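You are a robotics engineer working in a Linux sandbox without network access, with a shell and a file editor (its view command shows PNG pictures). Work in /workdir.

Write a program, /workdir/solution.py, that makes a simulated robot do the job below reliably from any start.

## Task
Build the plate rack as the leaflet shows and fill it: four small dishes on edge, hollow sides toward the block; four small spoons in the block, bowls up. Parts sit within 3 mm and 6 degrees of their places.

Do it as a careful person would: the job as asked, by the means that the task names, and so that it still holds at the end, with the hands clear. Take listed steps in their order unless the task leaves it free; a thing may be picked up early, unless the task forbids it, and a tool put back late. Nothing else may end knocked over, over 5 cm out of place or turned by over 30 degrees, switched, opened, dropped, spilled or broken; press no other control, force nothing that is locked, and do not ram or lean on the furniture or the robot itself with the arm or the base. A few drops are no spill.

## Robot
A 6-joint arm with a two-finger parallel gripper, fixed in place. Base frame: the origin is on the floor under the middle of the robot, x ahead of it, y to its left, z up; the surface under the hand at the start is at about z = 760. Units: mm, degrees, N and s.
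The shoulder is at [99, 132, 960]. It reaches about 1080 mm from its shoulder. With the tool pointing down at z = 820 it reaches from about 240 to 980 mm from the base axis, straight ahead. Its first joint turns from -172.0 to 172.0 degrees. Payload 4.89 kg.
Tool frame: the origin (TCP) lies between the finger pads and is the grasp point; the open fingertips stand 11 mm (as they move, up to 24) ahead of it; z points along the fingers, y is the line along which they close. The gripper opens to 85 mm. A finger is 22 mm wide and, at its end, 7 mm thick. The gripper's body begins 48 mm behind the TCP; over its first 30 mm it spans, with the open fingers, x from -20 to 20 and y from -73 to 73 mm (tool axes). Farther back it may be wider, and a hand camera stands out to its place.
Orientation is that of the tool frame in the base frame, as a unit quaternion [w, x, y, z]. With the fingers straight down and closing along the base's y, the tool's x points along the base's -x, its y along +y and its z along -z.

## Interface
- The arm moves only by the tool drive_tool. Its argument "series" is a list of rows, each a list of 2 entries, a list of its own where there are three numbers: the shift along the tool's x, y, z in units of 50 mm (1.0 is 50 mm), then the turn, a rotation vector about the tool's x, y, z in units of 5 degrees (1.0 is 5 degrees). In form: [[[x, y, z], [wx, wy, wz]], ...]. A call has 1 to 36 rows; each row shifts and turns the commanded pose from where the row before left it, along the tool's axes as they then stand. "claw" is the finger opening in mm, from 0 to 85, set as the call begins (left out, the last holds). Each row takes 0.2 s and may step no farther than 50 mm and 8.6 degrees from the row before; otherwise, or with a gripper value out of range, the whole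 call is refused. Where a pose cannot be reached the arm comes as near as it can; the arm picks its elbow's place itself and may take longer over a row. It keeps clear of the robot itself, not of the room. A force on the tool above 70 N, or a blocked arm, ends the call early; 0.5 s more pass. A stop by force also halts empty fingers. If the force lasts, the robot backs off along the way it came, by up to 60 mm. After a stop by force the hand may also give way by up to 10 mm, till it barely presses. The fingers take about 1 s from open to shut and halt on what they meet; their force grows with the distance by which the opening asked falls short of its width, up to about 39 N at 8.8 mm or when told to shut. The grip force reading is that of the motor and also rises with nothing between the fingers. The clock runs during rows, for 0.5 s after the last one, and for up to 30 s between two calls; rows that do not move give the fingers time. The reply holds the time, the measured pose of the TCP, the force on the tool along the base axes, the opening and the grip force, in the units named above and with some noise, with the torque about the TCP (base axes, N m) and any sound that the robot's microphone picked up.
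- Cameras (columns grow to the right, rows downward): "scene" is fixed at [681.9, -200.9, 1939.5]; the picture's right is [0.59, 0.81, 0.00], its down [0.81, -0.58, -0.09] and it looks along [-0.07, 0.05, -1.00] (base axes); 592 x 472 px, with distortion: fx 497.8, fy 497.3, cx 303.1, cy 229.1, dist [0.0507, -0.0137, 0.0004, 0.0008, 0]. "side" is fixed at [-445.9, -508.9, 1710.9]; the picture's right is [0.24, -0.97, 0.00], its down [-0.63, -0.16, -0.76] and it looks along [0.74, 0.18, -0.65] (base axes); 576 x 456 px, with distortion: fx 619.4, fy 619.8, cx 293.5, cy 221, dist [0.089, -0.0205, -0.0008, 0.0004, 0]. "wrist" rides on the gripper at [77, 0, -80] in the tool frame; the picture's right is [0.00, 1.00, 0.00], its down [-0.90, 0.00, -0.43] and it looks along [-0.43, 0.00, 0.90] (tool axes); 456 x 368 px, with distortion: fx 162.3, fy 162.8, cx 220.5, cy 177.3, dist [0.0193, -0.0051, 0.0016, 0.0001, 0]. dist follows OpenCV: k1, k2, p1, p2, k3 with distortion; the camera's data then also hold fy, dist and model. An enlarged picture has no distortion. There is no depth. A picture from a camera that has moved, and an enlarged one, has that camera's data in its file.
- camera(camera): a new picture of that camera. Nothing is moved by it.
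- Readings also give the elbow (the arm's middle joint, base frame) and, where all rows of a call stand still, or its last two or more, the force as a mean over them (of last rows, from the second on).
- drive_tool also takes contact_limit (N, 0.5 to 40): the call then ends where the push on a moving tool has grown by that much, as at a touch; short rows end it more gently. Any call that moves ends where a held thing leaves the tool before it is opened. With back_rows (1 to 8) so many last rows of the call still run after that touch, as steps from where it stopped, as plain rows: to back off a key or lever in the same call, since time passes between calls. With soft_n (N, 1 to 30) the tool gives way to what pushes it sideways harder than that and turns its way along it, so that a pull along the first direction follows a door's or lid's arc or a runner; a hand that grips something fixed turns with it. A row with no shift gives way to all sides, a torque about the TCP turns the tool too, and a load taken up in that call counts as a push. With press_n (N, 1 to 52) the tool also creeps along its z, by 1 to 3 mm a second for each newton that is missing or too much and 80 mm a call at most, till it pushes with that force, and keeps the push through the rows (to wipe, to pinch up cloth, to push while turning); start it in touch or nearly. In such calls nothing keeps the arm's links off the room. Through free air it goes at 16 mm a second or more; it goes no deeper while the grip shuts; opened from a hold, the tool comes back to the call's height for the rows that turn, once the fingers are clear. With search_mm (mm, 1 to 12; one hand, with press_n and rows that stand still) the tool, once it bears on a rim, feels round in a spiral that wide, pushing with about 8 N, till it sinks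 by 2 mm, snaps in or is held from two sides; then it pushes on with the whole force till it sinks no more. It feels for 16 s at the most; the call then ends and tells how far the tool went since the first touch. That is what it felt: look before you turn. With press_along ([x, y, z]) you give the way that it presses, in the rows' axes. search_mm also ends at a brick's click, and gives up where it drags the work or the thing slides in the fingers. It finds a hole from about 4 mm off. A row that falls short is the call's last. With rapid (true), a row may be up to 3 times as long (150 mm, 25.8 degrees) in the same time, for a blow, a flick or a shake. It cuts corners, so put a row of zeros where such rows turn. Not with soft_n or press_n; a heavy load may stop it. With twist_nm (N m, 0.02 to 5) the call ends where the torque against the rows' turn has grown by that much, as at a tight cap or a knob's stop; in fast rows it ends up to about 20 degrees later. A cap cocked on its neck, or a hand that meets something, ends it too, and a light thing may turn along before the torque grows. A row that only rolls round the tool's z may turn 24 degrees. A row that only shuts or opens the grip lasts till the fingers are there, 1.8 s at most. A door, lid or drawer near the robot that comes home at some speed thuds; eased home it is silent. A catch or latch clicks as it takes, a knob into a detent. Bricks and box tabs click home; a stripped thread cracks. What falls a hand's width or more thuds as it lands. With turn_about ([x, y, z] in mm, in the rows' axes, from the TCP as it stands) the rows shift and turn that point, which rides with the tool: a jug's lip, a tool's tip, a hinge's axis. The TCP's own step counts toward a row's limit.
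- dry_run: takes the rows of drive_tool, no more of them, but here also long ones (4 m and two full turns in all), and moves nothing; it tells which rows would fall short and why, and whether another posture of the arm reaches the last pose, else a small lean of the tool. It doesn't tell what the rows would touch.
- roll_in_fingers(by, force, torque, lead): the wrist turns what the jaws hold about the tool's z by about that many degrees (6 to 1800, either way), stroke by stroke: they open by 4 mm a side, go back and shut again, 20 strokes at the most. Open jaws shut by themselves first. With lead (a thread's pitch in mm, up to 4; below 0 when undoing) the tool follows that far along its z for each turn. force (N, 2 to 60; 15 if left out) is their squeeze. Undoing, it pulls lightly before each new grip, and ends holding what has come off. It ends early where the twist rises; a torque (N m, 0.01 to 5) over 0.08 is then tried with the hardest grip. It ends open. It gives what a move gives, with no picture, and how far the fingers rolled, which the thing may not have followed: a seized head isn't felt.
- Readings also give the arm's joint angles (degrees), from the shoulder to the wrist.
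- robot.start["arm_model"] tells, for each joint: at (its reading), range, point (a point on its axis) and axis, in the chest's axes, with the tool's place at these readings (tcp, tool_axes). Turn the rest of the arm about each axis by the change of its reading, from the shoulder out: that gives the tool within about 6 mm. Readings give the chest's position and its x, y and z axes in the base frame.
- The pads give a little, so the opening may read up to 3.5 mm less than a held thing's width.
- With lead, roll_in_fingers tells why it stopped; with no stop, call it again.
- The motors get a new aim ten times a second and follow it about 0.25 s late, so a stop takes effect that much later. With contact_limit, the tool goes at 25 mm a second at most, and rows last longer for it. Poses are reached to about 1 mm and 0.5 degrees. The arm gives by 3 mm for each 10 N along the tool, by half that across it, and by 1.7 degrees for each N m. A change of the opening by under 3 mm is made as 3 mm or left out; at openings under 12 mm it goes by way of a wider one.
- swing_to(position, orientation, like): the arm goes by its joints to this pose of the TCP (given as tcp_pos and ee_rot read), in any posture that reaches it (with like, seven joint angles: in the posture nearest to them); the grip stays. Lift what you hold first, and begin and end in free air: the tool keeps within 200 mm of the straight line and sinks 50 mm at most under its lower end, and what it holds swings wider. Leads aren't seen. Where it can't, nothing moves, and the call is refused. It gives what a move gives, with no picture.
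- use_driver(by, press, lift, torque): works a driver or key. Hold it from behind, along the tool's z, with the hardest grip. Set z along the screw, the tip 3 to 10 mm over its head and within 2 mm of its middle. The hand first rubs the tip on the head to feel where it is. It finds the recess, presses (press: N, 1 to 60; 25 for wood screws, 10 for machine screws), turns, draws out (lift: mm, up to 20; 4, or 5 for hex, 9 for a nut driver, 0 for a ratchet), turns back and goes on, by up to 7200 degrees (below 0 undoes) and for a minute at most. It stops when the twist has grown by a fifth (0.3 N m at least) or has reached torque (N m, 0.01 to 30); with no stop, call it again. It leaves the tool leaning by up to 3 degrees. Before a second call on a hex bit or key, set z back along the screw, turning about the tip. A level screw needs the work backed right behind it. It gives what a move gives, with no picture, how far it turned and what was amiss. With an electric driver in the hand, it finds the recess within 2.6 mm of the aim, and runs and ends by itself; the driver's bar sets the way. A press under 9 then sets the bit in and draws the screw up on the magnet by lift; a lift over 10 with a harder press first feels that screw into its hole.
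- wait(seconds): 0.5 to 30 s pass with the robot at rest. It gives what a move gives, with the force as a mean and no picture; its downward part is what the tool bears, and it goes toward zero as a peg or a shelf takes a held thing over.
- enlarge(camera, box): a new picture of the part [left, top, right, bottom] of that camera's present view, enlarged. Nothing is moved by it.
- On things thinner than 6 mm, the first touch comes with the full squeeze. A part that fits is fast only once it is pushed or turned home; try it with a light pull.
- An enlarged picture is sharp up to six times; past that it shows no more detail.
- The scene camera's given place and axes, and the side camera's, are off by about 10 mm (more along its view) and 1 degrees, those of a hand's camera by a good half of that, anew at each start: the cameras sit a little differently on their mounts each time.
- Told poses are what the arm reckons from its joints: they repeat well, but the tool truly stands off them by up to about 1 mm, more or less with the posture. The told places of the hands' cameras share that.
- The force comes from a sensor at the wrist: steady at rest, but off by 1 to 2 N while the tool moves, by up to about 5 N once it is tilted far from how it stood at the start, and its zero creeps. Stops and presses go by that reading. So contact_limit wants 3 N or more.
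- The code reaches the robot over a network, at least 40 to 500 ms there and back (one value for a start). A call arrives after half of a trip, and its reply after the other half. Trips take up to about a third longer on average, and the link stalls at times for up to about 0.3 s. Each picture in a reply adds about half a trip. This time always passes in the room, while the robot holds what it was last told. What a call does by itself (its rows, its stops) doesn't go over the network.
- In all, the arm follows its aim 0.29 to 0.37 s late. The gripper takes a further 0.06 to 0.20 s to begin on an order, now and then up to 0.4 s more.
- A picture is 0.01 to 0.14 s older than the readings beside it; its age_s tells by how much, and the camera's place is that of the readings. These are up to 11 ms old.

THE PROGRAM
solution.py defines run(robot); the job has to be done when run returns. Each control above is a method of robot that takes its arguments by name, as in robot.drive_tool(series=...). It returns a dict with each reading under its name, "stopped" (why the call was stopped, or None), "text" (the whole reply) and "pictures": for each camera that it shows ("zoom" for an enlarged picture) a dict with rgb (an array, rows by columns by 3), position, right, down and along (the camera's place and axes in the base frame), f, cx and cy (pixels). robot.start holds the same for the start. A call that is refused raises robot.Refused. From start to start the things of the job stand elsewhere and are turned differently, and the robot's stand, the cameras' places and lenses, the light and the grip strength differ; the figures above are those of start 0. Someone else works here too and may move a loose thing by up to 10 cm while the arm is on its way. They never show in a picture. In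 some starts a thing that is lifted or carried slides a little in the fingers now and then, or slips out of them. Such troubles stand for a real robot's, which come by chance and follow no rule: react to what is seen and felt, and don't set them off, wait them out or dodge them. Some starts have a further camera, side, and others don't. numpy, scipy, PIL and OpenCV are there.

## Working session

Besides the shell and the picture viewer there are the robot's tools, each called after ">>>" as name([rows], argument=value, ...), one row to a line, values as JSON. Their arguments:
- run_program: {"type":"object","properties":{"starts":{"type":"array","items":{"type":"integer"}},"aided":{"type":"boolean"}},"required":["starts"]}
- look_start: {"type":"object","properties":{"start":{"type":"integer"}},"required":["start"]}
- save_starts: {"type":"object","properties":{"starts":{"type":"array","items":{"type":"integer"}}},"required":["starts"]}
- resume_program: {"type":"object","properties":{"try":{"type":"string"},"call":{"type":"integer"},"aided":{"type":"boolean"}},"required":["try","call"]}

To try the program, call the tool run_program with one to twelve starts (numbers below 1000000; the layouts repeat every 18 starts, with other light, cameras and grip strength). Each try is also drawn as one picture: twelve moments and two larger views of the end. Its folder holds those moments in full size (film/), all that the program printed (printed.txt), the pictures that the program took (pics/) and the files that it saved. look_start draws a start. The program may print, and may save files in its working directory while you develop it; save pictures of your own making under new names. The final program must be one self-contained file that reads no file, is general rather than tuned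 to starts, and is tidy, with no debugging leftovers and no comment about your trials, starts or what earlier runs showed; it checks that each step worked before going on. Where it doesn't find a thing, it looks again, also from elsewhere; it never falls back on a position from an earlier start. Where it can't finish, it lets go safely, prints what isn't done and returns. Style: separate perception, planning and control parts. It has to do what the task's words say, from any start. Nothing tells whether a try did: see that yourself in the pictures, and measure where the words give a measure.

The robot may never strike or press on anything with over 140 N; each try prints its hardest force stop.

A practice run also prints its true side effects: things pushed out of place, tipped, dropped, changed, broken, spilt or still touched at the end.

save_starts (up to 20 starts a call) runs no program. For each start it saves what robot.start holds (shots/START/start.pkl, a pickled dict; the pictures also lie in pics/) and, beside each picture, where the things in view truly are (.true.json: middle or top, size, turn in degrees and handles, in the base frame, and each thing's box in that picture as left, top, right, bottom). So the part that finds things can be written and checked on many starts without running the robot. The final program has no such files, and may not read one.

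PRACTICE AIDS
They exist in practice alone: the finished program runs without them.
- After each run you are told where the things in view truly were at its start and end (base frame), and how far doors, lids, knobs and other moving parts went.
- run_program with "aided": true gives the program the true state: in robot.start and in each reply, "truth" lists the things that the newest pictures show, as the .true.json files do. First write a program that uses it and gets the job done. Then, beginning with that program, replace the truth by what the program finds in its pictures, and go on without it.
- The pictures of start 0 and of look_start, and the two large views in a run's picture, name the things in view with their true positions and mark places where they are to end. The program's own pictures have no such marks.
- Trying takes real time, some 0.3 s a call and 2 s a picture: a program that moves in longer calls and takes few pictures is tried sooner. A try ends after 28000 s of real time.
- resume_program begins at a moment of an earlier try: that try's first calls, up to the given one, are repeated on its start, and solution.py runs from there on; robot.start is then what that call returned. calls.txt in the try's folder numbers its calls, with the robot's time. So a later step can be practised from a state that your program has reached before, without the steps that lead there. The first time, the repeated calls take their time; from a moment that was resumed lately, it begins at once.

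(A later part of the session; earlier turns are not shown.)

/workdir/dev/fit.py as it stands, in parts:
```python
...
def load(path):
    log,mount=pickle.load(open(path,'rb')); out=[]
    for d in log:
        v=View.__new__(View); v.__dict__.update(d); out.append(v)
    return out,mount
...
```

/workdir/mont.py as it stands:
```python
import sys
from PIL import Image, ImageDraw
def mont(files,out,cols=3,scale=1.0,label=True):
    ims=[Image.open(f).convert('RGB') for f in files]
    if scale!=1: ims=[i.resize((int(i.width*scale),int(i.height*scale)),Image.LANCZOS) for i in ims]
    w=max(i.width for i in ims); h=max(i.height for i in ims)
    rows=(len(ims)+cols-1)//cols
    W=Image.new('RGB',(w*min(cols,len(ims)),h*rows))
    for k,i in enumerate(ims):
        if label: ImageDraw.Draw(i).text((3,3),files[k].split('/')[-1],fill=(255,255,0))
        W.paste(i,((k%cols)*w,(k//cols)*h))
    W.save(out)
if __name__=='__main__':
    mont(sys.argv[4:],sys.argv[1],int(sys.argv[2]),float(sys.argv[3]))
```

```bash
cd /workdir && cat dev/lib1.py dev/fit.py
```

```text
import pickle
np.set_printoptions(precision=2,suppress=True,linewidth=160)
HAND_CAMERA = pose(np.c_[EY, unit([-0.9026, 0, -0.4305]), unit([-0.4305, 0, 0.9026])], [77, 0, -80])
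HOLES = np.array([[x, y, 0.0] for y in (-58, 58) for x in range(-125, 0, 30)])
U=unit([-1,-1,0]); V=unit([1,-1,0])
class View:
    def __init__(self, picture, eye, tool=None):
        self.rgb = np.asarray(picture['rgb'])[..., :3]
        self.eye = eye; self.tool = tool
        self.focal = np.array([picture['f'], picture.get('fy', picture['f'])])
        self.centre = np.array([picture['cx'], picture['cy']])
        self.dist = np.asarray(picture.get('dist', np.zeros(5)), float)
    def project(self, points):
        local = apply(inverse(self.eye), points)
        flat = local[..., :2] / np.maximum(local[..., 2:], 1.0)
        if self.dist.any():
            k1, k2, p1, p2, k3 = self.dist
            x, y = flat[..., 0], flat[..., 1]
            r2 = np.minimum(x * x + y * y, 4.0)
            gain = 1 + r2 * (k1 + r2 * (k2 + r2 * k3))
            flat = np.stack([x * gain + 2 * p1 * x * y + p2 * (r2 + 2 * x * x), y * gain + p1 * (r2 + 2 * y * y) + 2 * p2 * x * y], -1)
        return self.centre + self.focal * flat
    def rays(self, pixels):
        flat = (np.atleast_2d(pixels) - self.centre) / self.focal
        if self.dist.any(): flat = cv2.undistortPoints(flat[:, None], np.eye(3), self.dist)[:, 0]
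        return np.c_[flat, np.ones(len(flat))] @ self.eye[:3, :3].T
    def on_plane(self, pixels, plane):
        rays = self.rays(pixels); n=plane[:3,2]
        return self.eye[:3,3]+rays*(np.dot(plane[:3,3]-self.eye[:3,3],n)/(rays@n))[:,None]
def reading_pose(r):
    w,x,y,z=r['ee_rot']; return pose(Rotation.from_quat([x,y,z,w]).as_matrix(),r['tcp_pos'])
def told(p):
    R=np.c_[p['right'],p['down'],p['along']]; u,_,vt=np.linalg.svd(R); return pose(u@vt,p['position'])
class Arm:
    def __init__(s,robot):
        s.robot=robot; s.r=robot.start; s.aim=s.T; s.log=[]; s.mount=HAND_CAMERA.copy(); s.offs=[]; s.base_pic=robot.start['pictures'].get('wrist') or robot.camera(camera='wrist')['pictures']['wrist']
        s.scene={k:v for k,v in robot.start['pictures'].items()}
    @property
    def T(s): return reading_pose(s.r)
    def say(s,t=''):
        r=s.r; print('t%.0f'%r['clock'],t,np.array(r['tcp_pos']),'F',r.get('mean force',r['wrist_force']),'M',r['moment'],'w',r['width'],r['grip_force'],r['stopped'] or '',r.get('sound',''))
    def follow(s,poses,rest=0,**kw):
        rows=[]; a=s.aim
        for b in poses:
            d=inverse(a)@b; rows.append([(d[:3,3]/50).tolist(),(rotation_vector(d)/5).tolist()]); a=b
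        rows+=[[[0,0,0],[0,0,0]]]*rest
        while rows:
            s.r=s.robot.drive_tool(series=rows[:36],**kw); rows=rows[36:]
            if s.r['stopped']: s.aim=s.T; return False
        s.aim=a
        if any(k in kw for k in('press_n','soft_n')): s.aim=s.T
        return True
    def go(s,T,step=40,tr=7,rest=0,**kw):
        d,an=apart(s.aim,T); n=int(max(1,np.ceil(d/step),np.ceil(an/tr)))
        ok=s.follow([blend(s.aim,T,(i+1)/n) for i in range(n)],rest,**kw)
        if ok and (d>30 or an>10) and 'contact_limit' not in kw: s.aim=blend(s.aim,s.T,0.4)
        return ok
    def fine(s,T,pts=((0,0,0),),tol=0.4,n=5):
        for k in range(n):
            e=np.linalg.norm(apply(T,pts)-apply(s.T,pts),axis=1).max()
            if e<tol: break
            s.aim=blend(s.aim,s.T,0.5); s.go(T)
        print('  fine',k,round(e,2))
    def hold(s,n=1,**kw): s.follow([],n,**kw)
    def grip(s,w): s.hold(1,claw=w); s.hold(2)
    def view(s,p):
        eye=told(p); s.offs.append(eye[:3,3]-(s.T@HAND_CAMERA)[:3,3])
        tool=shift(-np.mean(s.offs[-12:],0))@eye@inverse(HAND_CAMERA)
        v=View(p,tool@s.mount,tool); v.width=s.r['width']; s.log.append(v.__dict__); return v
    def pic(s,pts=None,m=3):
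        if pts is None: return s.view(s.robot.camera(camera='wrist')['pictures']['wrist'])
        v=View(s.base_pic,s.T@s.mount); q=v.project(pts); h,w=v.rgb.shape[:2]
        box=[max(0,q[:,0].min()-m),max(0,q[:,1].min()-m),min(w,q[:,0].max()+m),min(h,q[:,1].max()+m)]
        return s.view(s.robot.enlarge(camera='wrist',box=[float(b) for b in box])['pictures']['zoom'])
    def fixed(s,cam,pts,m=8):
        if cam not in s.scene: s.scene[cam]=s.robot.camera(camera=cam)['pictures'][cam]
        p=s.scene[cam]; v=View(p,told(p)); q=v.project(pts); h,w=v.rgb.shape[:2]
        box=[max(0,q[:,0].min()-m),max(0,q[:,1].min()-m),min(w,q[:,0].max()+m),min(h,q[:,1].max()+m)]
        p=s.robot.enlarge(camera=cam,box=[float(b) for b in box])['pictures']['zoom']
        v=View(p,told(p),s.T); v.cam=cam; s.log.append(v.__dict__); return v
    def lookpose(s,target,dist,along,top):
        along=unit(along); down=-unit(np.asarray(top,float)-along*np.dot(top,along))
        return pose(np.c_[np.cross(down,along),down,along],np.asarray(target)-along*dist)@inverse(s.mount)
    def save(s): pickle.dump((s.log,s.mount),open('log.pkl','wb'))
def dots(v):
    im=v.rgb.astype(np.float32); g=im[...,0]
    k=cv2.getStructuringElement(cv2.MORPH_RECT,(31,31))
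    bg=cv2.morphologyEx(cv2.GaussianBlur(g,(0,0),1),cv2.MORPH_CLOSE,k)
    bgb=cv2.morphologyEx(cv2.GaussianBlur(im[...,2],(0,0),1),cv2.MORPH_CLOSE,k)
    ratio=g/np.maximum(bg,1); m=(ratio<0.6)&(bg>1.4*bgb)
    lab,n=ndimage.label(m); out=[]
    for i,sl in enumerate(ndimage.find_objects(lab)):
        a=(lab[sl]==i+1).sum()
        if a<15 or a>600 or a<0.5*lab[sl].size: continue
        w=np.clip((0.85-ratio)/0.35,0,1)*ndimage.binary_dilation(lab==i+1,iterations=2)
        ys,xs=np.nonzero(w); ww=w[ys,xs]; out.append([np.average(xs,weights=ww),np.average(ys,weights=ww)])
    return np.array(out)
def match(v,B,model=HOLES,d=None):
    d=dots(v) if d is None else d
    X=apply(inverse(B),v.on_plane(d,B)); zc=X[:,0]+1j*X[:,1]; m=model[:,0]+1j*model[:,1]; best=None
    for i,j in itertools.combinations(range(len(m)),2):
        for k,l in itertools.permutations(range(len(d)),2):
            w=(zc[k]-zc[l])/(m[i]-m[j])
            if abs(w-1)>0.2: continue
            q=zc[k]+w*(m-m[i]); D=np.abs(q[:,None]-zc[None]); sc=np.exp(-D.min(1)**2/18).sum()-abs(q.mean()-m.mean())/100
            if best is None or sc>best[0]: best=(sc,D)
    D=best[1]; idx=[i for i in range(len(m)) if D[i].min()<4]
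    return model[idx],d[D.argmin(1)[idx]]
def fit_flat(v,B,M,d):
    f=lambda x:B@nudge([x[0],x[1],0,0,0,x[2]])
    s=least_squares(lambda x:(v.project(apply(f(x),M))-d).ravel(),np.zeros(3),loss='soft_l1'); return f(s.x),np.sqrt((s.fun**2).mean())
def calibrate(a,B):
    obs=[]
    for yaw,tilt,d,off in [(0,25,200,-70),(-80,30,220,0),(0,-5,240,60),(0,30,210,70),(80,30,220,0),(150,10,230,0)]:
        x=rotation(UP*yaw)@(-B[:3,1]); along=-UP*np.cos(np.radians(tilt))-x*np.sin(np.radians(tilt))
        a.go(a.lookpose(apply(B,[-65+off,0,0])-x*22,d,along,x),rest=1,claw=0)
        v=a.pic(apply(B,corners([-140,10],[-72,72],[0]))); obs.append((v,)+match(v,B))
    def res(x):
        out=[]
        for v,M,d in obs:
            v.eye=v.tool@HAND_CAMERA@nudge(x[:6]); out.append(((v.project(apply(B@nudge([x[6],x[7],x[8],0,0,x[9]]),M))-d)/v.focal*220).ravel())
        return np.concatenate(out)
    s=least_squares(res,np.zeros(10),loss='soft_l1',f_scale=.3); x=s.x
    a.mount=HAND_CAMERA@nudge(x[:6]); print('calib',x,np.sqrt((s.fun**2).mean()),[len(o[1]) for o in obs])
    return B@nudge([x[6],x[7],x[8],0,0,x[9]])
def things(robot,name): return [t for t in robot.start['truth'] if t['name']==name]
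from functools import cached_property
def gradients(view):
    if 'grad' not in view.__dict__:
        light=np.sqrt(cv2.GaussianBlur(view.rgb.astype(np.float32),(0,0),0.8)+4)
        grey=light.mean(2,keepdims=True)
        mix=(grey+2.0*(light-grey))/np.sqrt(3)
        view.grad=[cv2.Sobel(mix.astype(np.float32),cv2.CV_32F,dx,1-dx,ksize=3)/8 for dx in (1,0)]
    return view.grad
def sample(image,px):
    px=px.astype(np.float32)
    return cv2.remap(image,px[...,0],px[...,1],cv2.INTER_LINEAR,borderMode=cv2.BORDER_CONSTANT)
def polyline(points,step=5,radius=0.,closed=False,trim=1.0):
    pts=np.asarray(points,float); out=[]
    for a,b in zip(pts,np.roll(pts,-1,0) if closed else pts[1:]):
        L=np.linalg.norm(b-a); t=(b-a)/L; n=max(1,int(round((L-2*trim)/step)))
        for s in trim+(np.arange(n)+.5)/n*(L-2*trim): out.append(np.r_[a+t*s,t,radius])
    return np.array(out)
def arc(centre,r,ax1,ax2,a0=0,a1=360,n=12,radius=0.,r2=None):
    r2=r if r2 is None else r2
    a=np.radians(a0+(np.arange(n)+.5)/n*(a1-a0))[:,None]
    return np.c_[centre+r*np.cos(a)*ax1+r2*np.sin(a)*ax2,unit(-r*np.sin(a)*ax1+r2*np.cos(a)*ax2),np.full(n,radius)]
def behind_hand(view,P):
    if view.tool is None or 'cam' in view.__dict__: return np.zeros(len(P),bool)
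    p=apply(inverse(view.tool),P); c=apply(inverse(view.tool),view.eye[:3,3]); w=view.width/2
    tip=-32.9+np.sqrt(57.5**2-(w-5.6)**2)
    hid=np.zeros(len(P),bool)
    for x in (13,6,0,-6,-12):
        s=(x-c[0])/np.minimum(p[:,0]-c[0],-1e-6); q=c+s[:,None]*(p-c); back=tip-q[:,2]; y=np.abs(q[:,1])-w
        thick=np.interp(back,[0,6,8,36,42,50],[9.5,9.5,16,18,40,70])
        hid|=(s<1)&(back>-2)&(y<thick)&((y>-1.5)|(back>36))
    return hid
def edge_peaks(view,rows,T,reach,keep=4):
    P=apply(T,rows[:,:3]); t=rows[:,3:6]@T[:3,:3].T
    px=view.project(P); h,w=view.rgb.shape[:2]
    sight=unit(P-view.eye[:3,3]); side=np.cross(t,sight); sin=np.linalg.norm(side,axis=1); side/=sin[:,None]+1e-9
    ok=(px>2).all(1)&(px<[w-3,h-3]).all(1)&(sin>0.12)&(sight@view.eye[:3,2]>0.3)
    ok&=~behind_hand(view,P+side*rows[:,6:7])&~behind_hand(view,P-side*rows[:,6:7])
    P,t,px,side,rad=P[ok],t[ok],px[ok],side[ok],rows[ok,6]
    if not ok.any(): return ok,P,side,np.zeros((0,keep)),np.zeros((0,keep))
    along=unit(view.project(P+0.1*t)-px); normal=along[:,::-1]*[1,-1]
    scale=((view.project(P+0.1*side)-px)*normal).sum(1)/0.1
    step=0.7/np.abs(scale).max(); s=np.arange(-np.ceil(reach/step)-1,np.ceil(reach/step)+2)*step
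    gx,gy=gradients(view)
    def strength(off):
        q=px[:,None]+(scale[:,None]*(s+off[:,None]))[...,None]*normal[:,None]
        ax=sum(sample(gx,q+k*along[:,None]) for k in(-2,0,2))/3; ay=sum(sample(gy,q+k*along[:,None]) for k in(-2,0,2))/3
        n=np.linalg.norm(ax*normal[:,None,:1]+ay*normal[:,None,1:],axis=2); a=np.linalg.norm(ax*along[:,None,:1]+ay*along[:,None,1:],axis=2)
        e=np.maximum(n-a,0)**2
        return e/(e+0.15**2)*0.9+0.1*np.minimum(np.sqrt(e),1)
    R=np.sqrt(strength(rad)*strength(-rad)) if rad.any() else strength(rad)
    a,b,c=R[:,:-2],R[:,1:-1],R[:,2:]
    peak=np.where((b>a)&(b>=c),b,0); idx=np.argsort(-peak*(1-0.2*np.abs(s[1:-1])/reach),axis=1)[:,:keep]
    take=lambda m:np.take_along_axis(m,idx,1)
    off=s[1:-1][idx]+step*np.clip(0.5*(take(a)-take(c))/np.minimum(take(a)-2*take(b)+take(c),-1e-9),-.5,.5)
    return ok,P,side,off,take(peak)
def fit(views,outline,T0,spread,reach=(8,3,1.5),basis=None,tol=0.5):
    spread=np.asarray(spread,float); free=spread>0; basis=(np.eye(6) if basis is None else np.asarray(basis,float))[free]*spread[free,None]
    x=np.zeros(len(basis)); rng=np.random.default_rng(0); n=len(x)
    for k,rc in enumerate(reach):
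        T=T0@nudge(x@basis); Js=[];Os=[];Ws=[]
        for v in views:
            rows=outline(v,T) if callable(outline) else outline
            ok,P,side,off,w=edge_peaks(v,rows,T,rc,keep=5)
            dist=np.linalg.norm(P-v.eye[:3,3],axis=1)
            J=np.stack([((apply(T0@nudge((x+1e-3*e)@basis),rows[ok,:3])-P)*side).sum(1)/1e-3 for e in np.eye(n)],1)
            Js.append(J);Os.append(off+(J@x)[:,None]);Ws.append(w)
        J,O,W=map(np.concatenate,(Js,Os,Ws))
        if len(J)<8 or W.sum()<1: return T,0.,len(J)
        def merit(X,sig):
            d=(X@J.T)[:,:,None]-O; return (W*np.exp(-d*d/(2*sig*sig)))
        sig=max(tol,rc/10)
        X=x[None]
        if k<len(reach)-1:
            pick=rng.choice(O.size,(600,n),p=(W/W.sum()).ravel()); A=J[pick//O.shape[1]]; b=O.ravel()[pick]
            X=np.r_[X,np.linalg.solve(A.transpose(0,2,1)@A+np.eye(n)*sig**2,(A*b[...,None]).sum(1)[...,None])[...,0]]
            X=X[np.argsort(-(merit(X,2*sig).max(2).sum(1)-(X*X).sum(1)))[:24]]
        for s in (2*sig,1.5*sig,sig,sig,sig,sig):
            M=merit(X,s); best=M.argmax(2); w=M.max(2); o=O[np.arange(len(O)),best]
            X=np.linalg.solve((J.T*w[:,None])@J+np.eye(n)*s*s*2,((w*o)@J)[...,None])[...,0]
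        m=merit(X,sig).max(2).sum(1); i=np.argmax(m-(X*X).sum(1)); x=X[i]
    return T0@nudge(x@basis),m[i]/len(J),len(J)
def load(path):
    log,mount=pickle.load(open(path,'rb')); out=[]
    for d in log:
        v=View.__new__(View); v.__dict__.update(d); out.append(v)
    return out,mount
def draw(v,items,scale=1):
    im=cv2.resize(v.rgb,None,fx=scale,fy=scale,interpolation=cv2.INTER_CUBIC)
    for rows,T in items:
        rows=rows(v,T) if callable(rows) else rows
        P=apply(T,rows[:,:3]); side=unit(np.cross(rows[:,3:6]@T[:3,:3].T,P-v.eye[:3,3]))
        for sg in (1,-1):
            Q=P+sg*side*rows[:,6:7]; hid=behind_hand(v,Q)
            for q,h in zip(v.project(Q),hid):
                if np.abs(q).max()<5000: cv2.circle(im,tuple(np.int32(np.round(((q+.5)*scale-.5)*16))),16,(255,0,0) if h else (0,255,0),-1,cv2.LINE_AA,4)
    return im
def show(ims,path='pics/a.png',cols=3):
    h=max(i.shape[0] for i in ims); w=max(i.shape[1] for i in ims); rows=-(-len(ims)//cols); W=np.zeros((rows*h,min(cols,len(ims))*w,3),np.uint8)
    for k,i in enumerate(ims): W[k//cols*h:k//cols*h+i.shape[0],k%cols*w:k%cols*w+i.shape[1]]=i
    cv2.imwrite(path,W[...,::-1])
def divider(span=58,cross=87,r=10,L=127,rad=3):
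    return np.r_[polyline([[-span+r,0,0],[span-r,0,0]],5,rad),polyline([[-span+3,0,-cross],[span-3,0,-cross]],6,rad),
      polyline([[span,0,-r],[span,0,-L+2]],6,rad),polyline([[-span,0,-r],[-span,0,-L+2]],6,rad),
      arc(np.array([span-r,0,-r]),r,EX,UP,0,90,3,rad),arc(np.array([-span+r,0,-r]),r,EX,UP,90,180,3,rad)]
```

```bash
cd /workdir && cat dev/kin.py dev/e6.py
```

```text
class Kinematics:
    """The arm's joints, from the model that the robot gives of itself."""

    def __init__(self, start):
        model = start['arm_model']
        chest = pose(np.array(start['chest axes']).T, start['chest position'])
        self.used = [i for i, axis in enumerate(model['axis']) if np.any(axis)]
        self.axes = unit(np.array(model['axis'])[self.used] @ chest[:3, :3].T)
        self.points = apply(chest, np.array(model['point'])[self.used])
        self.home = np.array(model['at'])[self.used]
        self.low, self.high = np.array(model['range'])[self.used].T
        axes = Rotation.from_matrix(np.array(model['tool_axes']).T).as_matrix()
        self.tool = chest @ pose(axes, model['tcp'])

    def links(self, joints):
        """How far each link has moved from its place in the model."""
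        moved, result = np.eye(4), []
        for axis, point, angle in zip(self.axes, self.points, joints - self.home):
            spin = rotation(axis * angle)
            moved = moved @ pose(spin, point - spin @ point)
            result.append(moved)
        return np.array(result)

    def forward(self, joints):
        return self.links(joints)[-1] @ self.tool

    def solve(self, goal, joints, steps=40):
        """The joint angles near the given ones that reach the goal, or None."""
        joints = np.array(joints, float)
        for _ in range(steps):
            links = self.links(joints)
            tool = links[-1] @ self.tool
            error = np.r_[(goal[:3, 3] - tool[:3, 3]) / 300,
                          cv2.Rodrigues(goal[:3, :3] @ tool[:3, :3].T)[0].ravel()]
            if np.abs(error).max() < 1e-3:
                return joints
            axes = np.einsum('nij,nj->ni', links[:, :3, :3], self.axes)
            points = np.einsum('nij,nj->ni', links[:, :3, :3], self.points) + links[:, :3, 3]
            jacobian = np.c_[np.cross(axes, tool[:3, 3] - points) / 300, axes].T
            step = np.degrees(np.linalg.solve(jacobian.T @ jacobian + 1e-4 * np.eye(6), jacobian.T @ error))
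            joints += step * min(1.0, 20 / np.abs(step).max())
        return None

    def posture(self, goal):
        """The joint angles of the starting posture's kind for a pose, or None."""
        wrist = apply(goal, [0, 0, -240]) - self.points[0]
        seed = self.home.copy()
        seed[0] += bearing(wrist) - bearing(self.tool[:3, 3] - self.points[0])
        tool = self.forward(seed)
        sideways = inverse(tool) @ frame(tool[:3, 3], tool[:3, 2], np.cross(goal[:3, 1], goal[:3, 2] + tool[:3, 2]))
        seed[5] += rotation_vector(sideways)[2]
        joints = self.solve(goal, seed)
        if joints is None:
            return None
        joints[5] = (joints[5] + 180) % 360 - 180
        return joints if self.allows(joints) else None

    def allows(self, joints):
        inside = np.all((joints > self.low + 4) & (joints < self.high - 4))
        return inside and joints[2] > 18 and 18 < joints[4] < 162
def transit(a,kin,goal,step=40,**kw):
    q0=np.array(a.r['joint angles'])[kin.used]; q1=kin.posture(goal)
    if q1 is None: raise RuntimeError('no posture')
    n=int(np.ceil(max(apart(a.aim,goal)[0]/step,np.abs(q1-q0)[1:].max()/6,apart(a.aim,goal)[1]/5.5,1)))
    while True:
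        e0=inverse(kin.forward(q0))@a.aim; e1=inverse(kin.forward(q1))@goal
        ps=[]
        for s in (np.arange(n)+1)/n:
            T=kin.forward(q0+s*(q1-q0))@blend(e0,e1,s); T[:3,3]=a.aim[:3,3]+s*(goal[:3,3]-a.aim[:3,3]); ps.append(T)
        if max(apart(x,y)[1] for x,y in zip([a.aim]+ps,ps))<8: break
        n+=2
    a.follow(ps,**kw); a.aim=blend(a.aim,a.T,.4)
    d=apart(a.T,goal)
    if d[0]>4 or d[1]>1.5: print('SHORT',d,q1,a.r['joint angles'],a.r['text'][:300])
def block(sx=2.5,sy=6,p=30):
    return np.concatenate([polyline([[-60,-20,0],[60,-20,0],[60,20,0],[-60,20,0]],4,closed=True)]+[polyline([[x-sx,-sy,0],[x+sx,-sy,0],[x+sx,sy,0],[x-sx,sy,0]],2,closed=True,trim=.5) for x in np.array([-1.5,-.5,.5,1.5])*p])
BLOCK=block()
DIV=divider(cross=78,L=125,rad=2.8)
BASE=np.concatenate([polyline([[-150,-75,0],[150,-75,0],[150,75,0],[-150,75,0]],8,closed=True)])
DISH=arc(np.array([0,0,-.7]),69.8,EX,EY,n=90)
def spoon():
    h=[polyline([[30,s*3.5,0],[-12,s*5.5,0],[-65.5,s*5.5,0],[-68,s*3.5,0],[-68,0,0]],2.5,trim=.3) for s in(1,-1)]
    return np.concatenate(h+[arc(np.array([48.5,0,0]),19.5,EX,EY,-155,155,30,r2=13)])
SPOON=spoon()
def outline_pts(T,rows,m=0): return apply(T,rows[:,:3])
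def run(robot):
    a=Arm(robot); kin=Kinematics(robot.start)
    t=things(robot,'plate rack base')[0]
    B=frame(t['centre'][:2]+[780.],UP,heading(t['yaw']))
    divs=sorted([np.array(t['centre']) for t in things(robot,'wire divider')],key=lambda c:-c@U)
    t=things(robot,'spoon block')[0]; K=frame(np.array(t['centre'])+[0,0,30],UP,heading(t['yaw']+90))
    try:
        a.go(frame(B[:3,3]+[0,0,250]-V*60,-UP,-V),claw=0)
        B=calibrate(a,B)
        print(robot.dry_run(series=[[[0,0,-30],[0,0,0]],[[0,0,0],[0,0,3]]]))
        for k in range(5):
            a.go(frame(B[:3,3]+[0,0,200]+U*50,-UP,-V),claw=20)
            D=frame(divs[k]+[0,0,62],UP,V); vs=[]
            for s in (35,-35):
                a.go(frame(D[:3,3]+[0,0,75]+U*s+V*10,-UP,-V),rest=1); vs.append(a.pic(apply(D,corners([-62,62],[-12,12],[-120,5]))))
            D,q,n=fit(vs,DIV,D,[3,4,2,3,1,1])
            G=D@turn(EX,-20)@frame([0,0,0],-UP,-EX)@shift(0,0,-6)
            a.go(G@shift(0,0,-30)); a.go(G,step=8,contact_limit=6)
            a.grip(0); H=inverse(a.T)@D
            a.go(shift(0,0,20)@a.aim,step=7)
            a.go(shift(0,0,130)@a.aim,step=30,rest=1)
            v=a.pic(apply(a.T@H,corners([-62,62],[-12,12],[-130,5])))
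            D2,q,n=fit([v],DIV,v.tool@H,[3,0.5,2,3,2,.3]); H2=inverse(v.tool)@D2; print('in hand',(inverse(H)@H2)[:3,3],rotation_vector(inverse(H)@H2),q,n)
            P=B@shift(-125+30*k,0,127)@turn(UP,90)
            a.go(shift(0,0,40)@P@inverse(H),rest=1)
            v=a.pic(apply(a.T@H,corners([-62,62],[-12,12],[-130,5])))
            D2,q,n=fit([v],DIV,v.tool@H,[3,0.5,2,3,2,.3]); H2=inverse(v.tool)@D2; print('in hand',(inverse(H)@H2)[:3,3],rotation_vector(inverse(H)@H2),q,n)
            v=a.pic(apply(B,corners([-155,155],[-80,80],[0]))); B,q,n=fit([v],BASE,B,[3,3,0,0,0,1]); print('base',B[:3,3],bearing(B[:3,0]),q)
            P=B@shift(-125+30*k,0,127)@turn(UP,90)
            tips=apply(H,[[58,0,-127],[-58,0,-127]])
            T=P@inverse(H); a.go(shift(0,0,4)@T); a.fine(shift(0,0,4)@T,tips,0.6,4)
            for i in range(3):
                a.go(shift(0,0,-20)@T,step=2,contact_limit=4+3*i); a.hold(2); a.say('down'); print('   depth',T[2,3]-a.T[2,3])
                if T[2,3]-a.T[2,3]>8: break
            a.grip(14); a.go(a.aim@shift(0,0,-40),step=15); a.go(shift(0,0,40)@a.aim)
        vs=[]
        for s in (40,-40):
            a.go(frame(K[:3,3]+[0,0,120]+U*s+V*20,-UP,-V),rest=1,claw=60); vs.append(a.pic(apply(K,corners([-66,66],[-26,26],[0]))))
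        K,q,n=fit(vs,BLOCK,K,[3,3,2,3,3,2]); print('block',K[:3,3],K[:3,2],q)
        G=K@frame([0,0,0],-UP,-EX if K[:3,0]@U>0 else EX)@shift(0,0,4)
        transit(a,kin,G@shift(0,0,-120)); a.go(G@shift(0,0,-30)); a.go(G,step=8,contact_limit=6); a.grip(0); a.say('block gripped'); H=inverse(a.T)@K
        a.go(shift(0,0,130)@a.aim,step=20,rest=3); a.say('lifted')
        P=B@shift(90,0,60)@turn(UP,90)
        if (P@inverse(H))[:3,0]@V>0: P=P@turn(UP,180)
        transit(a,kin,shift(0,0,130)@P@inverse(H)); a.go(shift(0,0,30)@P@inverse(H),rest=1)
        v=a.pic(apply(a.T@H,corners([-62,62],[-22,22],[0])))
        K2,q,n=fit([v],BLOCK,v.tool@H,[3,0.5,2,.5,3,.3]); H2=inverse(v.tool)@K2; print('in hand',(inverse(H)@H2)[:3,3],rotation_vector(inverse(H)@H2),q,n)
        v=a.pic(apply(B,corners([-155,155],[-80,80],[0]))); B2,q,n=fit([v],BASE,B,[3,3,0,0,0,1]); print('base',B2[:3,3],bearing(B2[:3,0]),q)
        T=P@inverse(H2); a.fine(shift(0,0,16)@T,apply(H2,[[35,0,-60],[-35,0,-60]]),.6)
        for i in range(3):
            a.go(shift(0,0,-5)@T,step=2,contact_limit=5+5*i); a.hold(2); a.say('down'); print('   gap',a.T[2,3]-T[2,3])
            if a.T[2,3]-T[2,3]<1.5: break
        a.grip(60); a.go(shift(0,0,150)@a.aim,rest=1); a.pic(apply(B,corners([-155,155],[-80,80],[0])))
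        pickle.dump((a.mount,B,robot.start['arm_model'],robot.start['truth']),open('state.pkl','wb'))
    finally: a.save()
```

```bash
cd /workdir && cat runs/010_start0/printed.txt | cut -c1-260 | head -90; ls runs/010_start0 runs/010_start0/pics | head -80
```

```text
calib [ 3.02 -1.31 -4.57  0.5   0.28 -0.18 -0.94 -0.21 -0.31 -0.46] 0.13288849789438142 [9, 10, 9, 10, 10, 8]
{'stopped': None, 'text': 'would fall short: row 1, 2 (row 1: joint 3 at its end (1 is at the shoulder); short by 932.0 mm and 0.0 degrees; no clear posture reaches the last pose from here)', 'would fall short': 'row 1, 2 (row 1: joint 3 at its end (1 is at th
in hand [ 0.61  0.12 -0.31] [-0.14  0.76 -0.06] 0.5980052595556574 44
in hand [-1.14  0.12 -0.9 ] [ 0.12 -0.46 -0.01] 0.18731853483934435 44
base [ 606.46 -214.88  779.69] -131.4814553969019 0.7890365557564261
  fine 0 0.29
t58 down [ 690.9 -119.4  892.8] F [-0.34, 0.25, -0.7] M [-0.01, -0.07, 0.01] w 5.5 36.3  
   depth 19.390482424725178
in hand [ 0.12 -0.01 -0.06] [-0.1   0.37 -0.12] 0.6340454366520142 44
in hand [ 1.26 -0.05  0.73] [3.72 0.5  0.02] 0.2286615327966924 46
base [ 606.26 -214.76  779.69] -131.47721447700982 0.8787474731000944
  fine 0 0.29
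t92 down [ 671.2 -142.8  900.8] F [-0.19, 0.31, -0.81] M [-0.03, -0.04, -0.01] w 5.5 36.4  
   depth 11.111859514624712
in hand [0.16 0.02 0.04] [-0.36  0.35  0.  ] 0.7070568112775508 43
in hand [ 0.24  0.11 -0.66] [-0.41  0.08 -0.09] 0.7619939715178224 43
base [ 605.92 -214.87  779.69] -131.4897143753901 0.812702918503391
  fine 3 2.58
t128 down [ 650.  -163.8  918.5] F [-0.11, 0.46, 0.36] M [-0.14, 0.0, 0.01] w 5.5 36.8  
   depth -6.053438829691572
t131 down [ 650.  -163.8  918.3] F [-0.14, 0.67, 0.41] M [-0.1, 0.02, 0.0] w 5.5 36.8  
   depth -5.853438829691527
t134 down [ 650.2 -163.6  918.3] F [-0.16, 0.79, 0.54] M [-0.09, -0.02, 0.01] w 5.5 36.4  
   depth -5.853438829691527
in hand [-0.01 -0.06  0.2 ] [-0.25 -0.02  0.  ] 0.6998795637227188 43
in hand [ 0.11  0.04 -0.43] [-0.39 -0.23 -0.07] 0.7337597332977451 43
base [ 606.03 -214.89  779.69] -131.4766336250619 0.7899935799571497
  fine 3 0.64
t172 down [ 631.1 -187.2  896.5] F [-0.27, 0.35, 0.44] M [-0.04, -0.02, 0.03] w 5.5 37.0  
   depth 15.229095421751254
in hand [-0.76 -0.02 -0.07] [-2.29  0.51 -0.01] 0.0644086500535662 51
in hand [2.27 0.01 0.1 ] [ 1.   -1.72 -0.01] 0.03659549457210066 48
base [ 606.18 -214.94  779.69] -131.47701232201462 0.8110996044456957
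  fine 1 0.58
t205 down [ 617.2 -203.9  916.3] F [0.11, 0.73, 0.87] M [-0.11, -0.02, 0.01] w 0.0 31.5  
   depth 20.560085385421644
block [ 386.4  -319.98  827.86] [ 0.01 -0.    1.  ] 0.8433636882842092
t229 block gripped [ 386.3 -320.   823.7] F [-0.16, 0.49, 1.02] M [-0.07, -0.04, 0.01] w 40.0 38.0  
t232 lifted [ 386.1 -319.8  953.8] F [0.05, 0.91, -1.77] M [-0.13, 0.03, 0.0] w 40.0 38.2  
in hand [-0.9   0.03 -0.32] [0.02 0.37 0.02] 0.861918560165553 65
base [ 606.05 -214.63  779.69] -131.42253926668096 0.7037546732870384
  fine 1 0.42
t244 down [ 545.8 -282.1  836. ] F [0.18, 0.27, -0.29] M [-0.12, -0.01, 0.0] w 40.0 37.7  
   gap 0.13982027781980833
runs/010_start0:
calls.txt
film
film.png
log.pkl
pics
printed.txt
solution.py
state.pkl

runs/010_start0/pics:
000_scene.json
000_scene.png
000_side.json
000_side.png
000_wrist.json
000_wrist.png
003_zoom.json
003_zoom.png
006_zoom.json
006_zoom.png
008_zoom.json
008_zoom.png
011_zoom.json
011_zoom.png
013_zoom.json
013_zoom.png
016_zoom.json
016_zoom.png
021_zoom.json
021_zoom.png
024_zoom.json
024_zoom.png
033_zoom.json
033_zoom.png
035_zoom.json
035_zoom.png
036_zoom.json
036_zoom.png
049_zoom.json
049_zoom.png
051_zoom.json
051_zoom.png
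061_zoom.json
061_zoom.png
063_zoom.json
063_zoom.png
064_zoom.json
064_zoom.png
077_zoom.json
077_zoom.png
079_zoom.json
079_zoom.png
088_zoom.json
088_zoom.png
090_zoom.json
090_zoom.png
092_zoom.json
092_zoom.png
113_zoom.json
113_zoom.png
115_zoom.json
115_zoom.png
124_zoom.json
124_zoom.png
126_zoom.json
126_zoom.png
127_zoom.json
127_zoom.png
143_zoom.json
143_zoom.png
145_zoom.json
145_zoom.png
153_zoom.json
153_zoom.png
155_zoom.json
155_zoom.png
157_zoom.json
157_zoom.png
168_zoom.json
```

```bash
cd /workdir && P=runs/010_start0/pics; python3 mont.py pics/a.png 4 1 $P/033_zoom.png $P/035_zoom.png $P/061_zoom.png $P/063_zoom.png $P/088_zoom.png $P/090_zoom.png $P/113_zoom.png $P/115_zoom.png $P/124_zoom.png $P/143_zoom.png $P/145_zoom.png $P/153_zoom.png; sed -n 20,70p runs/010_start0/calls.txt | cut -c1-200
```

```text
20 37.3 s drive_tool
21 39.4 s drive_tool
22 41.2 s drive_tool
23 42.6 s drive_tool
24 44.2 s drive_tool
25 46.4 s drive_tool
26 46.7 s enlarge
27 50.6 s drive_tool
28 50.9 s enlarge
29 51.4 s enlarge
30 52.7 s drive_tool
31 56.3 s drive_tool
32 57.6 s drive_tool
33 59.0 s drive_tool
34 60.4 s drive_tool
35 62.0 s drive_tool
36 63.2 s drive_tool
37 65.2 s drive_tool
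38 67.9 s drive_tool
39 68.2 s enlarge
40 69.9 s drive_tool
41 70.2 s enlarge
42 72.0 s drive_tool
43 74.2 s drive_tool
44 75.9 s drive_tool
45 77.3 s drive_tool
46 78.9 s drive_tool
47 81.0 s drive_tool
48 81.3 s enlarge
49 84.9 s drive_tool
50 85.2 s enlarge
51 85.7 s enlarge
52 87.0 s drive_tool
53 90.1 s drive_tool
54 91.5 s drive_tool
55 93.0 s drive_tool
56 94.4 s drive_tool
57 96.0 s drive_tool
58 97.1 s drive_tool
59 99.1 s drive_tool
60 101.7 s drive_tool
61 102.0 s enlarge
62 103.8 s drive_tool
63 104.1 s enlarge
64 105.9 s drive_tool
65 108.1 s drive_tool
66 109.7 s drive_tool
67 111.0 s drive_tool
68 112.6 s drive_tool
69 114.8 s drive_tool
70 115.1 s enlarge
```

View /workdir/pics/a.png

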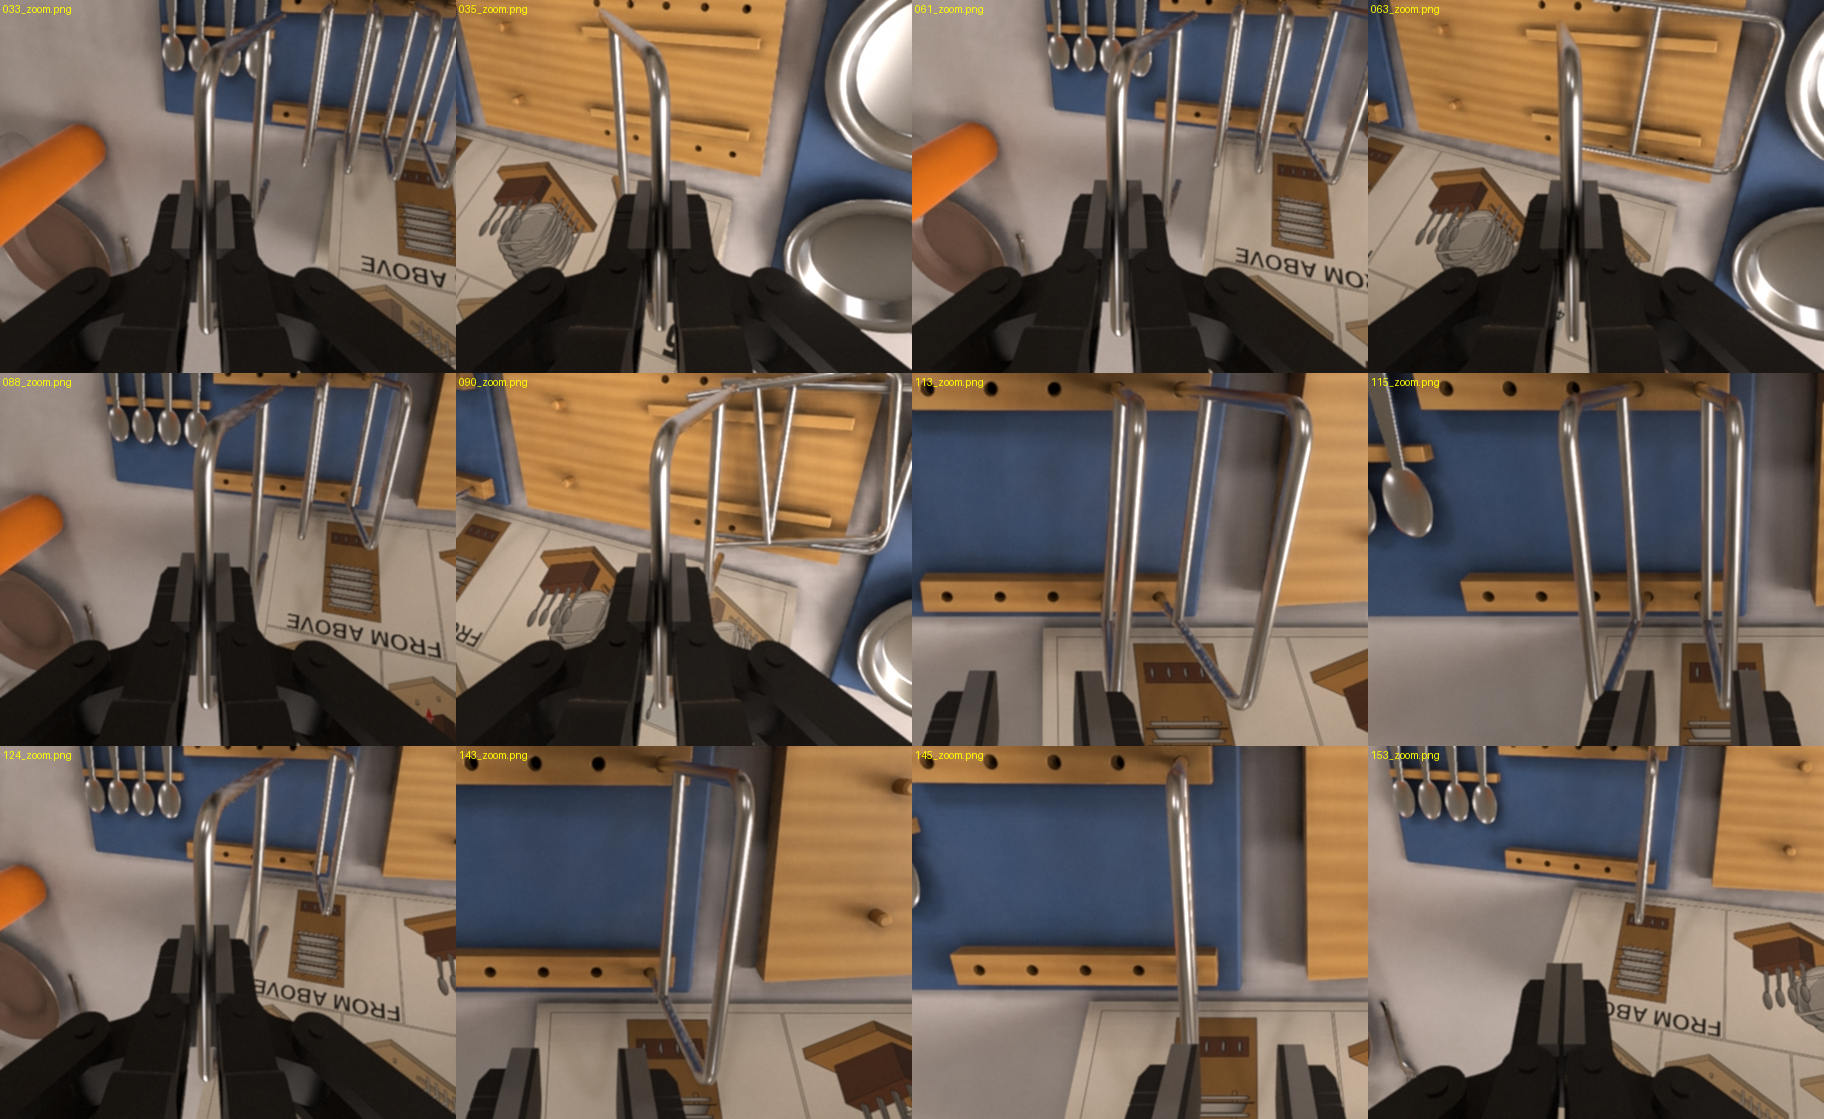

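```bash
cd /workdir && cat > /tmp/chk.py <<'E'
import pickle,numpy as np
np.set_printoptions(precision=1,suppress=True,linewidth=170)
U=np.array([-1,-1,0])/2**.5;V=np.array([1,-1,0])/2**.5
for s in (0,6,3):
    mount,B,model,truth=pickle.load(open(f'runs/010_start{s}/state.pkl','rb'))
    d=sorted([np.array(t['centre']) for t in truth if t['name']=='wire divider'],key=lambda c:-c@U)
    for k in range(4):
        p=B[:3,3]+B[:3,0]*(-125+30*k); L=(d[k]-p)@U; share=(d[k]-d[4])@U/L
        print(s,k,'tip z over last divider',round(917-97*share,1),'(bar top 897)')
    if s!=0:
        print(B[:3,3],np.degrees(np.arctan2(B[1,0],B[0,0])))
        for t in truth: print('  ',{k:v for k,v in t.items() if k not in('box','boxes')})
E
python3 /tmp/chk.py | cut -c1-220; tail -5 runs/010_start6/calls.txt
```

```text
0 0 tip z over last divider 890.7 (bar top 897)
0 1 tip z over last divider 894.3 (bar top 897)
0 2 tip z over last divider 899.3 (bar top 897)
0 3 tip z over last divider 906.2 (bar top 897)
6 0 tip z over last divider 890.5 (bar top 897)
6 1 tip z over last divider 894.1 (bar top 897)
6 2 tip z over last divider 899.0 (bar top 897)
6 3 tip z over last divider 906.2 (bar top 897)
[ 509.1 -268.9  780.5] -135.05875371942898
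   {'name': 'plate rack base', 'centre': [509.0, -269.0, 776.0], 'size': [300.0, 150.0, 32.0], 'yaw': -135.0, 'tilt': 0, 'foot_top_z': [760.0, 792.0]}
   {'name': 'wire divider', 'centre': [358.0, -420.0, 833.0], 'size': [6.0, 124.0, 130.0], 'yaw': -135.0, 'tilt': 3, 'foot_top_z': [768.0, 898.0]}
   {'name': 'wire divider', 'centre': [336.0, -442.0, 833.0], 'size': [6.0, 124.0, 130.0], 'yaw': -135.0, 'tilt': 3, 'foot_top_z': [768.0, 898.0]}
   {'name': 'wire divider', 'centre': [313.0, -465.0, 833.0], 'size': [6.0, 124.0, 130.0], 'yaw': -135.0, 'tilt': 3, 'foot_top_z': [768.0, 898.0]}
   {'name': 'wire divider', 'centre': [290.0, -487.0, 833.0], 'size': [6.0, 124.0, 130.0], 'yaw': -135.0, 'tilt': 3, 'foot_top_z': [768.0, 898.0]}
   {'name': 'wire divider', 'centre': [268.0, -510.0, 833.0], 'size': [6.0, 124.0, 130.0], 'yaw': -135.0, 'tilt': 3, 'foot_top_z': [768.0, 898.0]}
   {'name': 'small steel dish', 'centre': [765.0, 73.0, 777.0], 'size': [141.0, 141.0, 18.0], 'yaw': 45.0, 'tilt': 0, 'foot_top_z': [768.0, 786.0]}
   {'name': 'small steel dish', 'centre': [648.0, -44.0, 777.0], 'size': [141.0, 141.0, 18.0], 'yaw': 45.0, 'tilt': 0, 'foot_top_z': [768.0, 786.0]}
   {'name': 'small steel dish', 'centre': [938.0, -48.0, 777.0], 'size': [141.0, 141.0, 18.0], 'yaw': 80.0, 'tilt': 0, 'foot_top_z': [768.0, 786.0]}
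   {'name': 'small steel dish', 'centre': [798.0, -208.0, 777.0], 'size': [141.0, 141.0, 18.0], 'yaw': -124.0, 'tilt': 0, 'foot_top_z': [768.0, 786.0]}
   {'name': 'spoon block', 'centre': [344.0, -240.0, 790.0], 'size': [40.0, 120.0, 60.0], 'yaw': 110.0, 'tilt': 0, 'foot_top_z': [760.0, 820.0]}
   {'name': 'small steel spoon', 'centre': [212.0, -499.0, 778.0], 'size': [26.0, 136.0, 6.0], 'yaw': -135.0, 'tilt': 0, 'foot_top_z': [775.0, 781.0]}
   {'name': 'small steel spoon', 'centre': [189.0, -522.0, 778.0], 'size': [26.0, 136.0, 6.0], 'yaw': -135.0, 'tilt': 0, 'foot_top_z': [775.0, 781.0]}
   {'name': 'small steel spoon', 'centre': [167.0, -545.0, 778.0], 'size': [26.0, 136.0, 6.0], 'yaw': -135.0, 'tilt': 0, 'foot_top_z': [775.0, 781.0]}
   {'name': 'small steel spoon', 'centre': [144.0, -567.0, 778.0], 'size': [26.0, 136.0, 6.0], 'yaw': -135.0, 'tilt': 0, 'foot_top_z': [775.0, 781.0]}
   {'name': 'plate rack leaflet', 'centre': [590.0, -449.0, 893.0], 'size': [420.0, 193.0, 265.0], 'yaw': -135.0, 'tilt': 0, 'foot_top_z': [760.0, 1025.0]}
3 0 tip z over last divider 890.2 (bar top 897)
3 1 tip z over last divider 893.9 (bar top 897)
3 2 tip z over last divider 898.7 (bar top 897)
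3 3 tip z over last divider 905.7 (bar top 897)
[ 544.5 -234.1  780.1] -135.18679707000973
   {'name': 'plate rack base', 'centre': [544.0, -233.0, 776.0], 'size': [300.0, 150.0, 32.0], 'yaw': -135.0, 'tilt': 0, 'foot_top_z': [760.0, 792.0]}
   {'name': 'wire divider', 'centre': [394.0, -384.0, 833.0], 'size': [6.0, 124.0, 130.0], 'yaw': -135.0, 'tilt': 3, 'foot_top_z': [768.0, 898.0]}
   {'name': 'wire divider', 'centre': [371.0, -407.0, 833.0], 'size': [6.0, 124.0, 130.0], 'yaw': -135.0, 'tilt': 3, 'foot_top_z': [768.0, 898.0]}
   {'name': 'wire divider', 'centre': [348.0, -429.0, 833.0], 'size': [6.0, 124.0, 130.0], 'yaw': -135.0, 'tilt': 3, 'foot_top_z': [768.0, 898.0]}
   {'name': 'wire divider', 'centre': [326.0, -452.0, 833.0], 'size': [6.0, 124.0, 130.0], 'yaw': -135.0, 'tilt': 3, 'foot_top_z': [768.0, 898.0]}
   {'name': 'wire divider', 'centre': [303.0, -475.0, 833.0], 'size': [6.0, 124.0, 130.0], 'yaw': -135.0, 'tilt': 3, 'foot_top_z': [768.0, 898.0]}
   {'name': 'small steel dish', 'centre': [811.0, 118.0, 777.0], 'size': [141.0, 141.0, 18.0], 'yaw': 46.0, 'tilt': 0, 'foot_top_z': [768.0, 786.0]}
   {'name': 'small steel dish', 'centre': [696.0, -1.0, 777.0], 'size': [141.0, 141.0, 18.0], 'yaw': 46.0, 'tilt': 0, 'foot_top_z': [768.0, 786.0]}
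   {'name': 'small steel dish', 'centre': [986.0, -35.0, 777.0], 'size': [141.0, 141.0, 18.0], 'yaw': -113.0, 'tilt': 0, 'foot_top_z': [768.0, 786.0]}
   {'name': 'small steel dish', 'centre': [838.0, -145.0, 777.0], 'size': [141.0, 141.0, 18.0], 'yaw': 53.0, 'tilt': 0, 'foot_top_z': [768.0, 786.0]}
   {'name': 'spoon block', 'centre': [342.0, -253.0, 796.0], 'size': [40.0, 120.0, 60.0], 'yaw': -66.0, 'tilt': 6, 'foot_top_z': [760.0, 832.0]}
   {'name': 'small steel spoon', 'centre': [248.0, -464.0, 778.0], 'size': [26.0, 136.0, 6.0], 'yaw': -135.0, 'tilt': 0, 'foot_top_z': [775.0, 781.0]}
   {'name': 'small steel spoon', 'centre': [225.0, -487.0, 778.0], 'size': [26.0, 136.0, 6.0], 'yaw': -135.0, 'tilt': 0, 'foot_top_z': [775.0, 781.0]}
   {'name': 'small steel spoon', 'centre': [202.0, -509.0, 778.0], 'size': [26.0, 136.0, 6.0], 'yaw': -135.0, 'tilt': 0, 'foot_top_z': [775.0, 781.0]}
   {'name': 'small steel spoon', 'centre': [180.0, -532.0, 778.0], 'size': [26.0, 136.0, 6.0], 'yaw': -135.0, 'tilt': 0, 'foot_top_z': [775.0, 781.0]}
   {'name': 'plate rack leaflet', 'centre': [626.0, -413.0, 893.0], 'size': [420.0, 193.0, 265.0], 'yaw': -135.0, 'tilt': 0, 'foot_top_z': [760.0, 1025.0]}
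155 248.3 s drive_tool
156 249.9 s drive_tool
157 251.3 s drive_tool
158 253.3 s drive_tool
159 253.6 s enlarge
```

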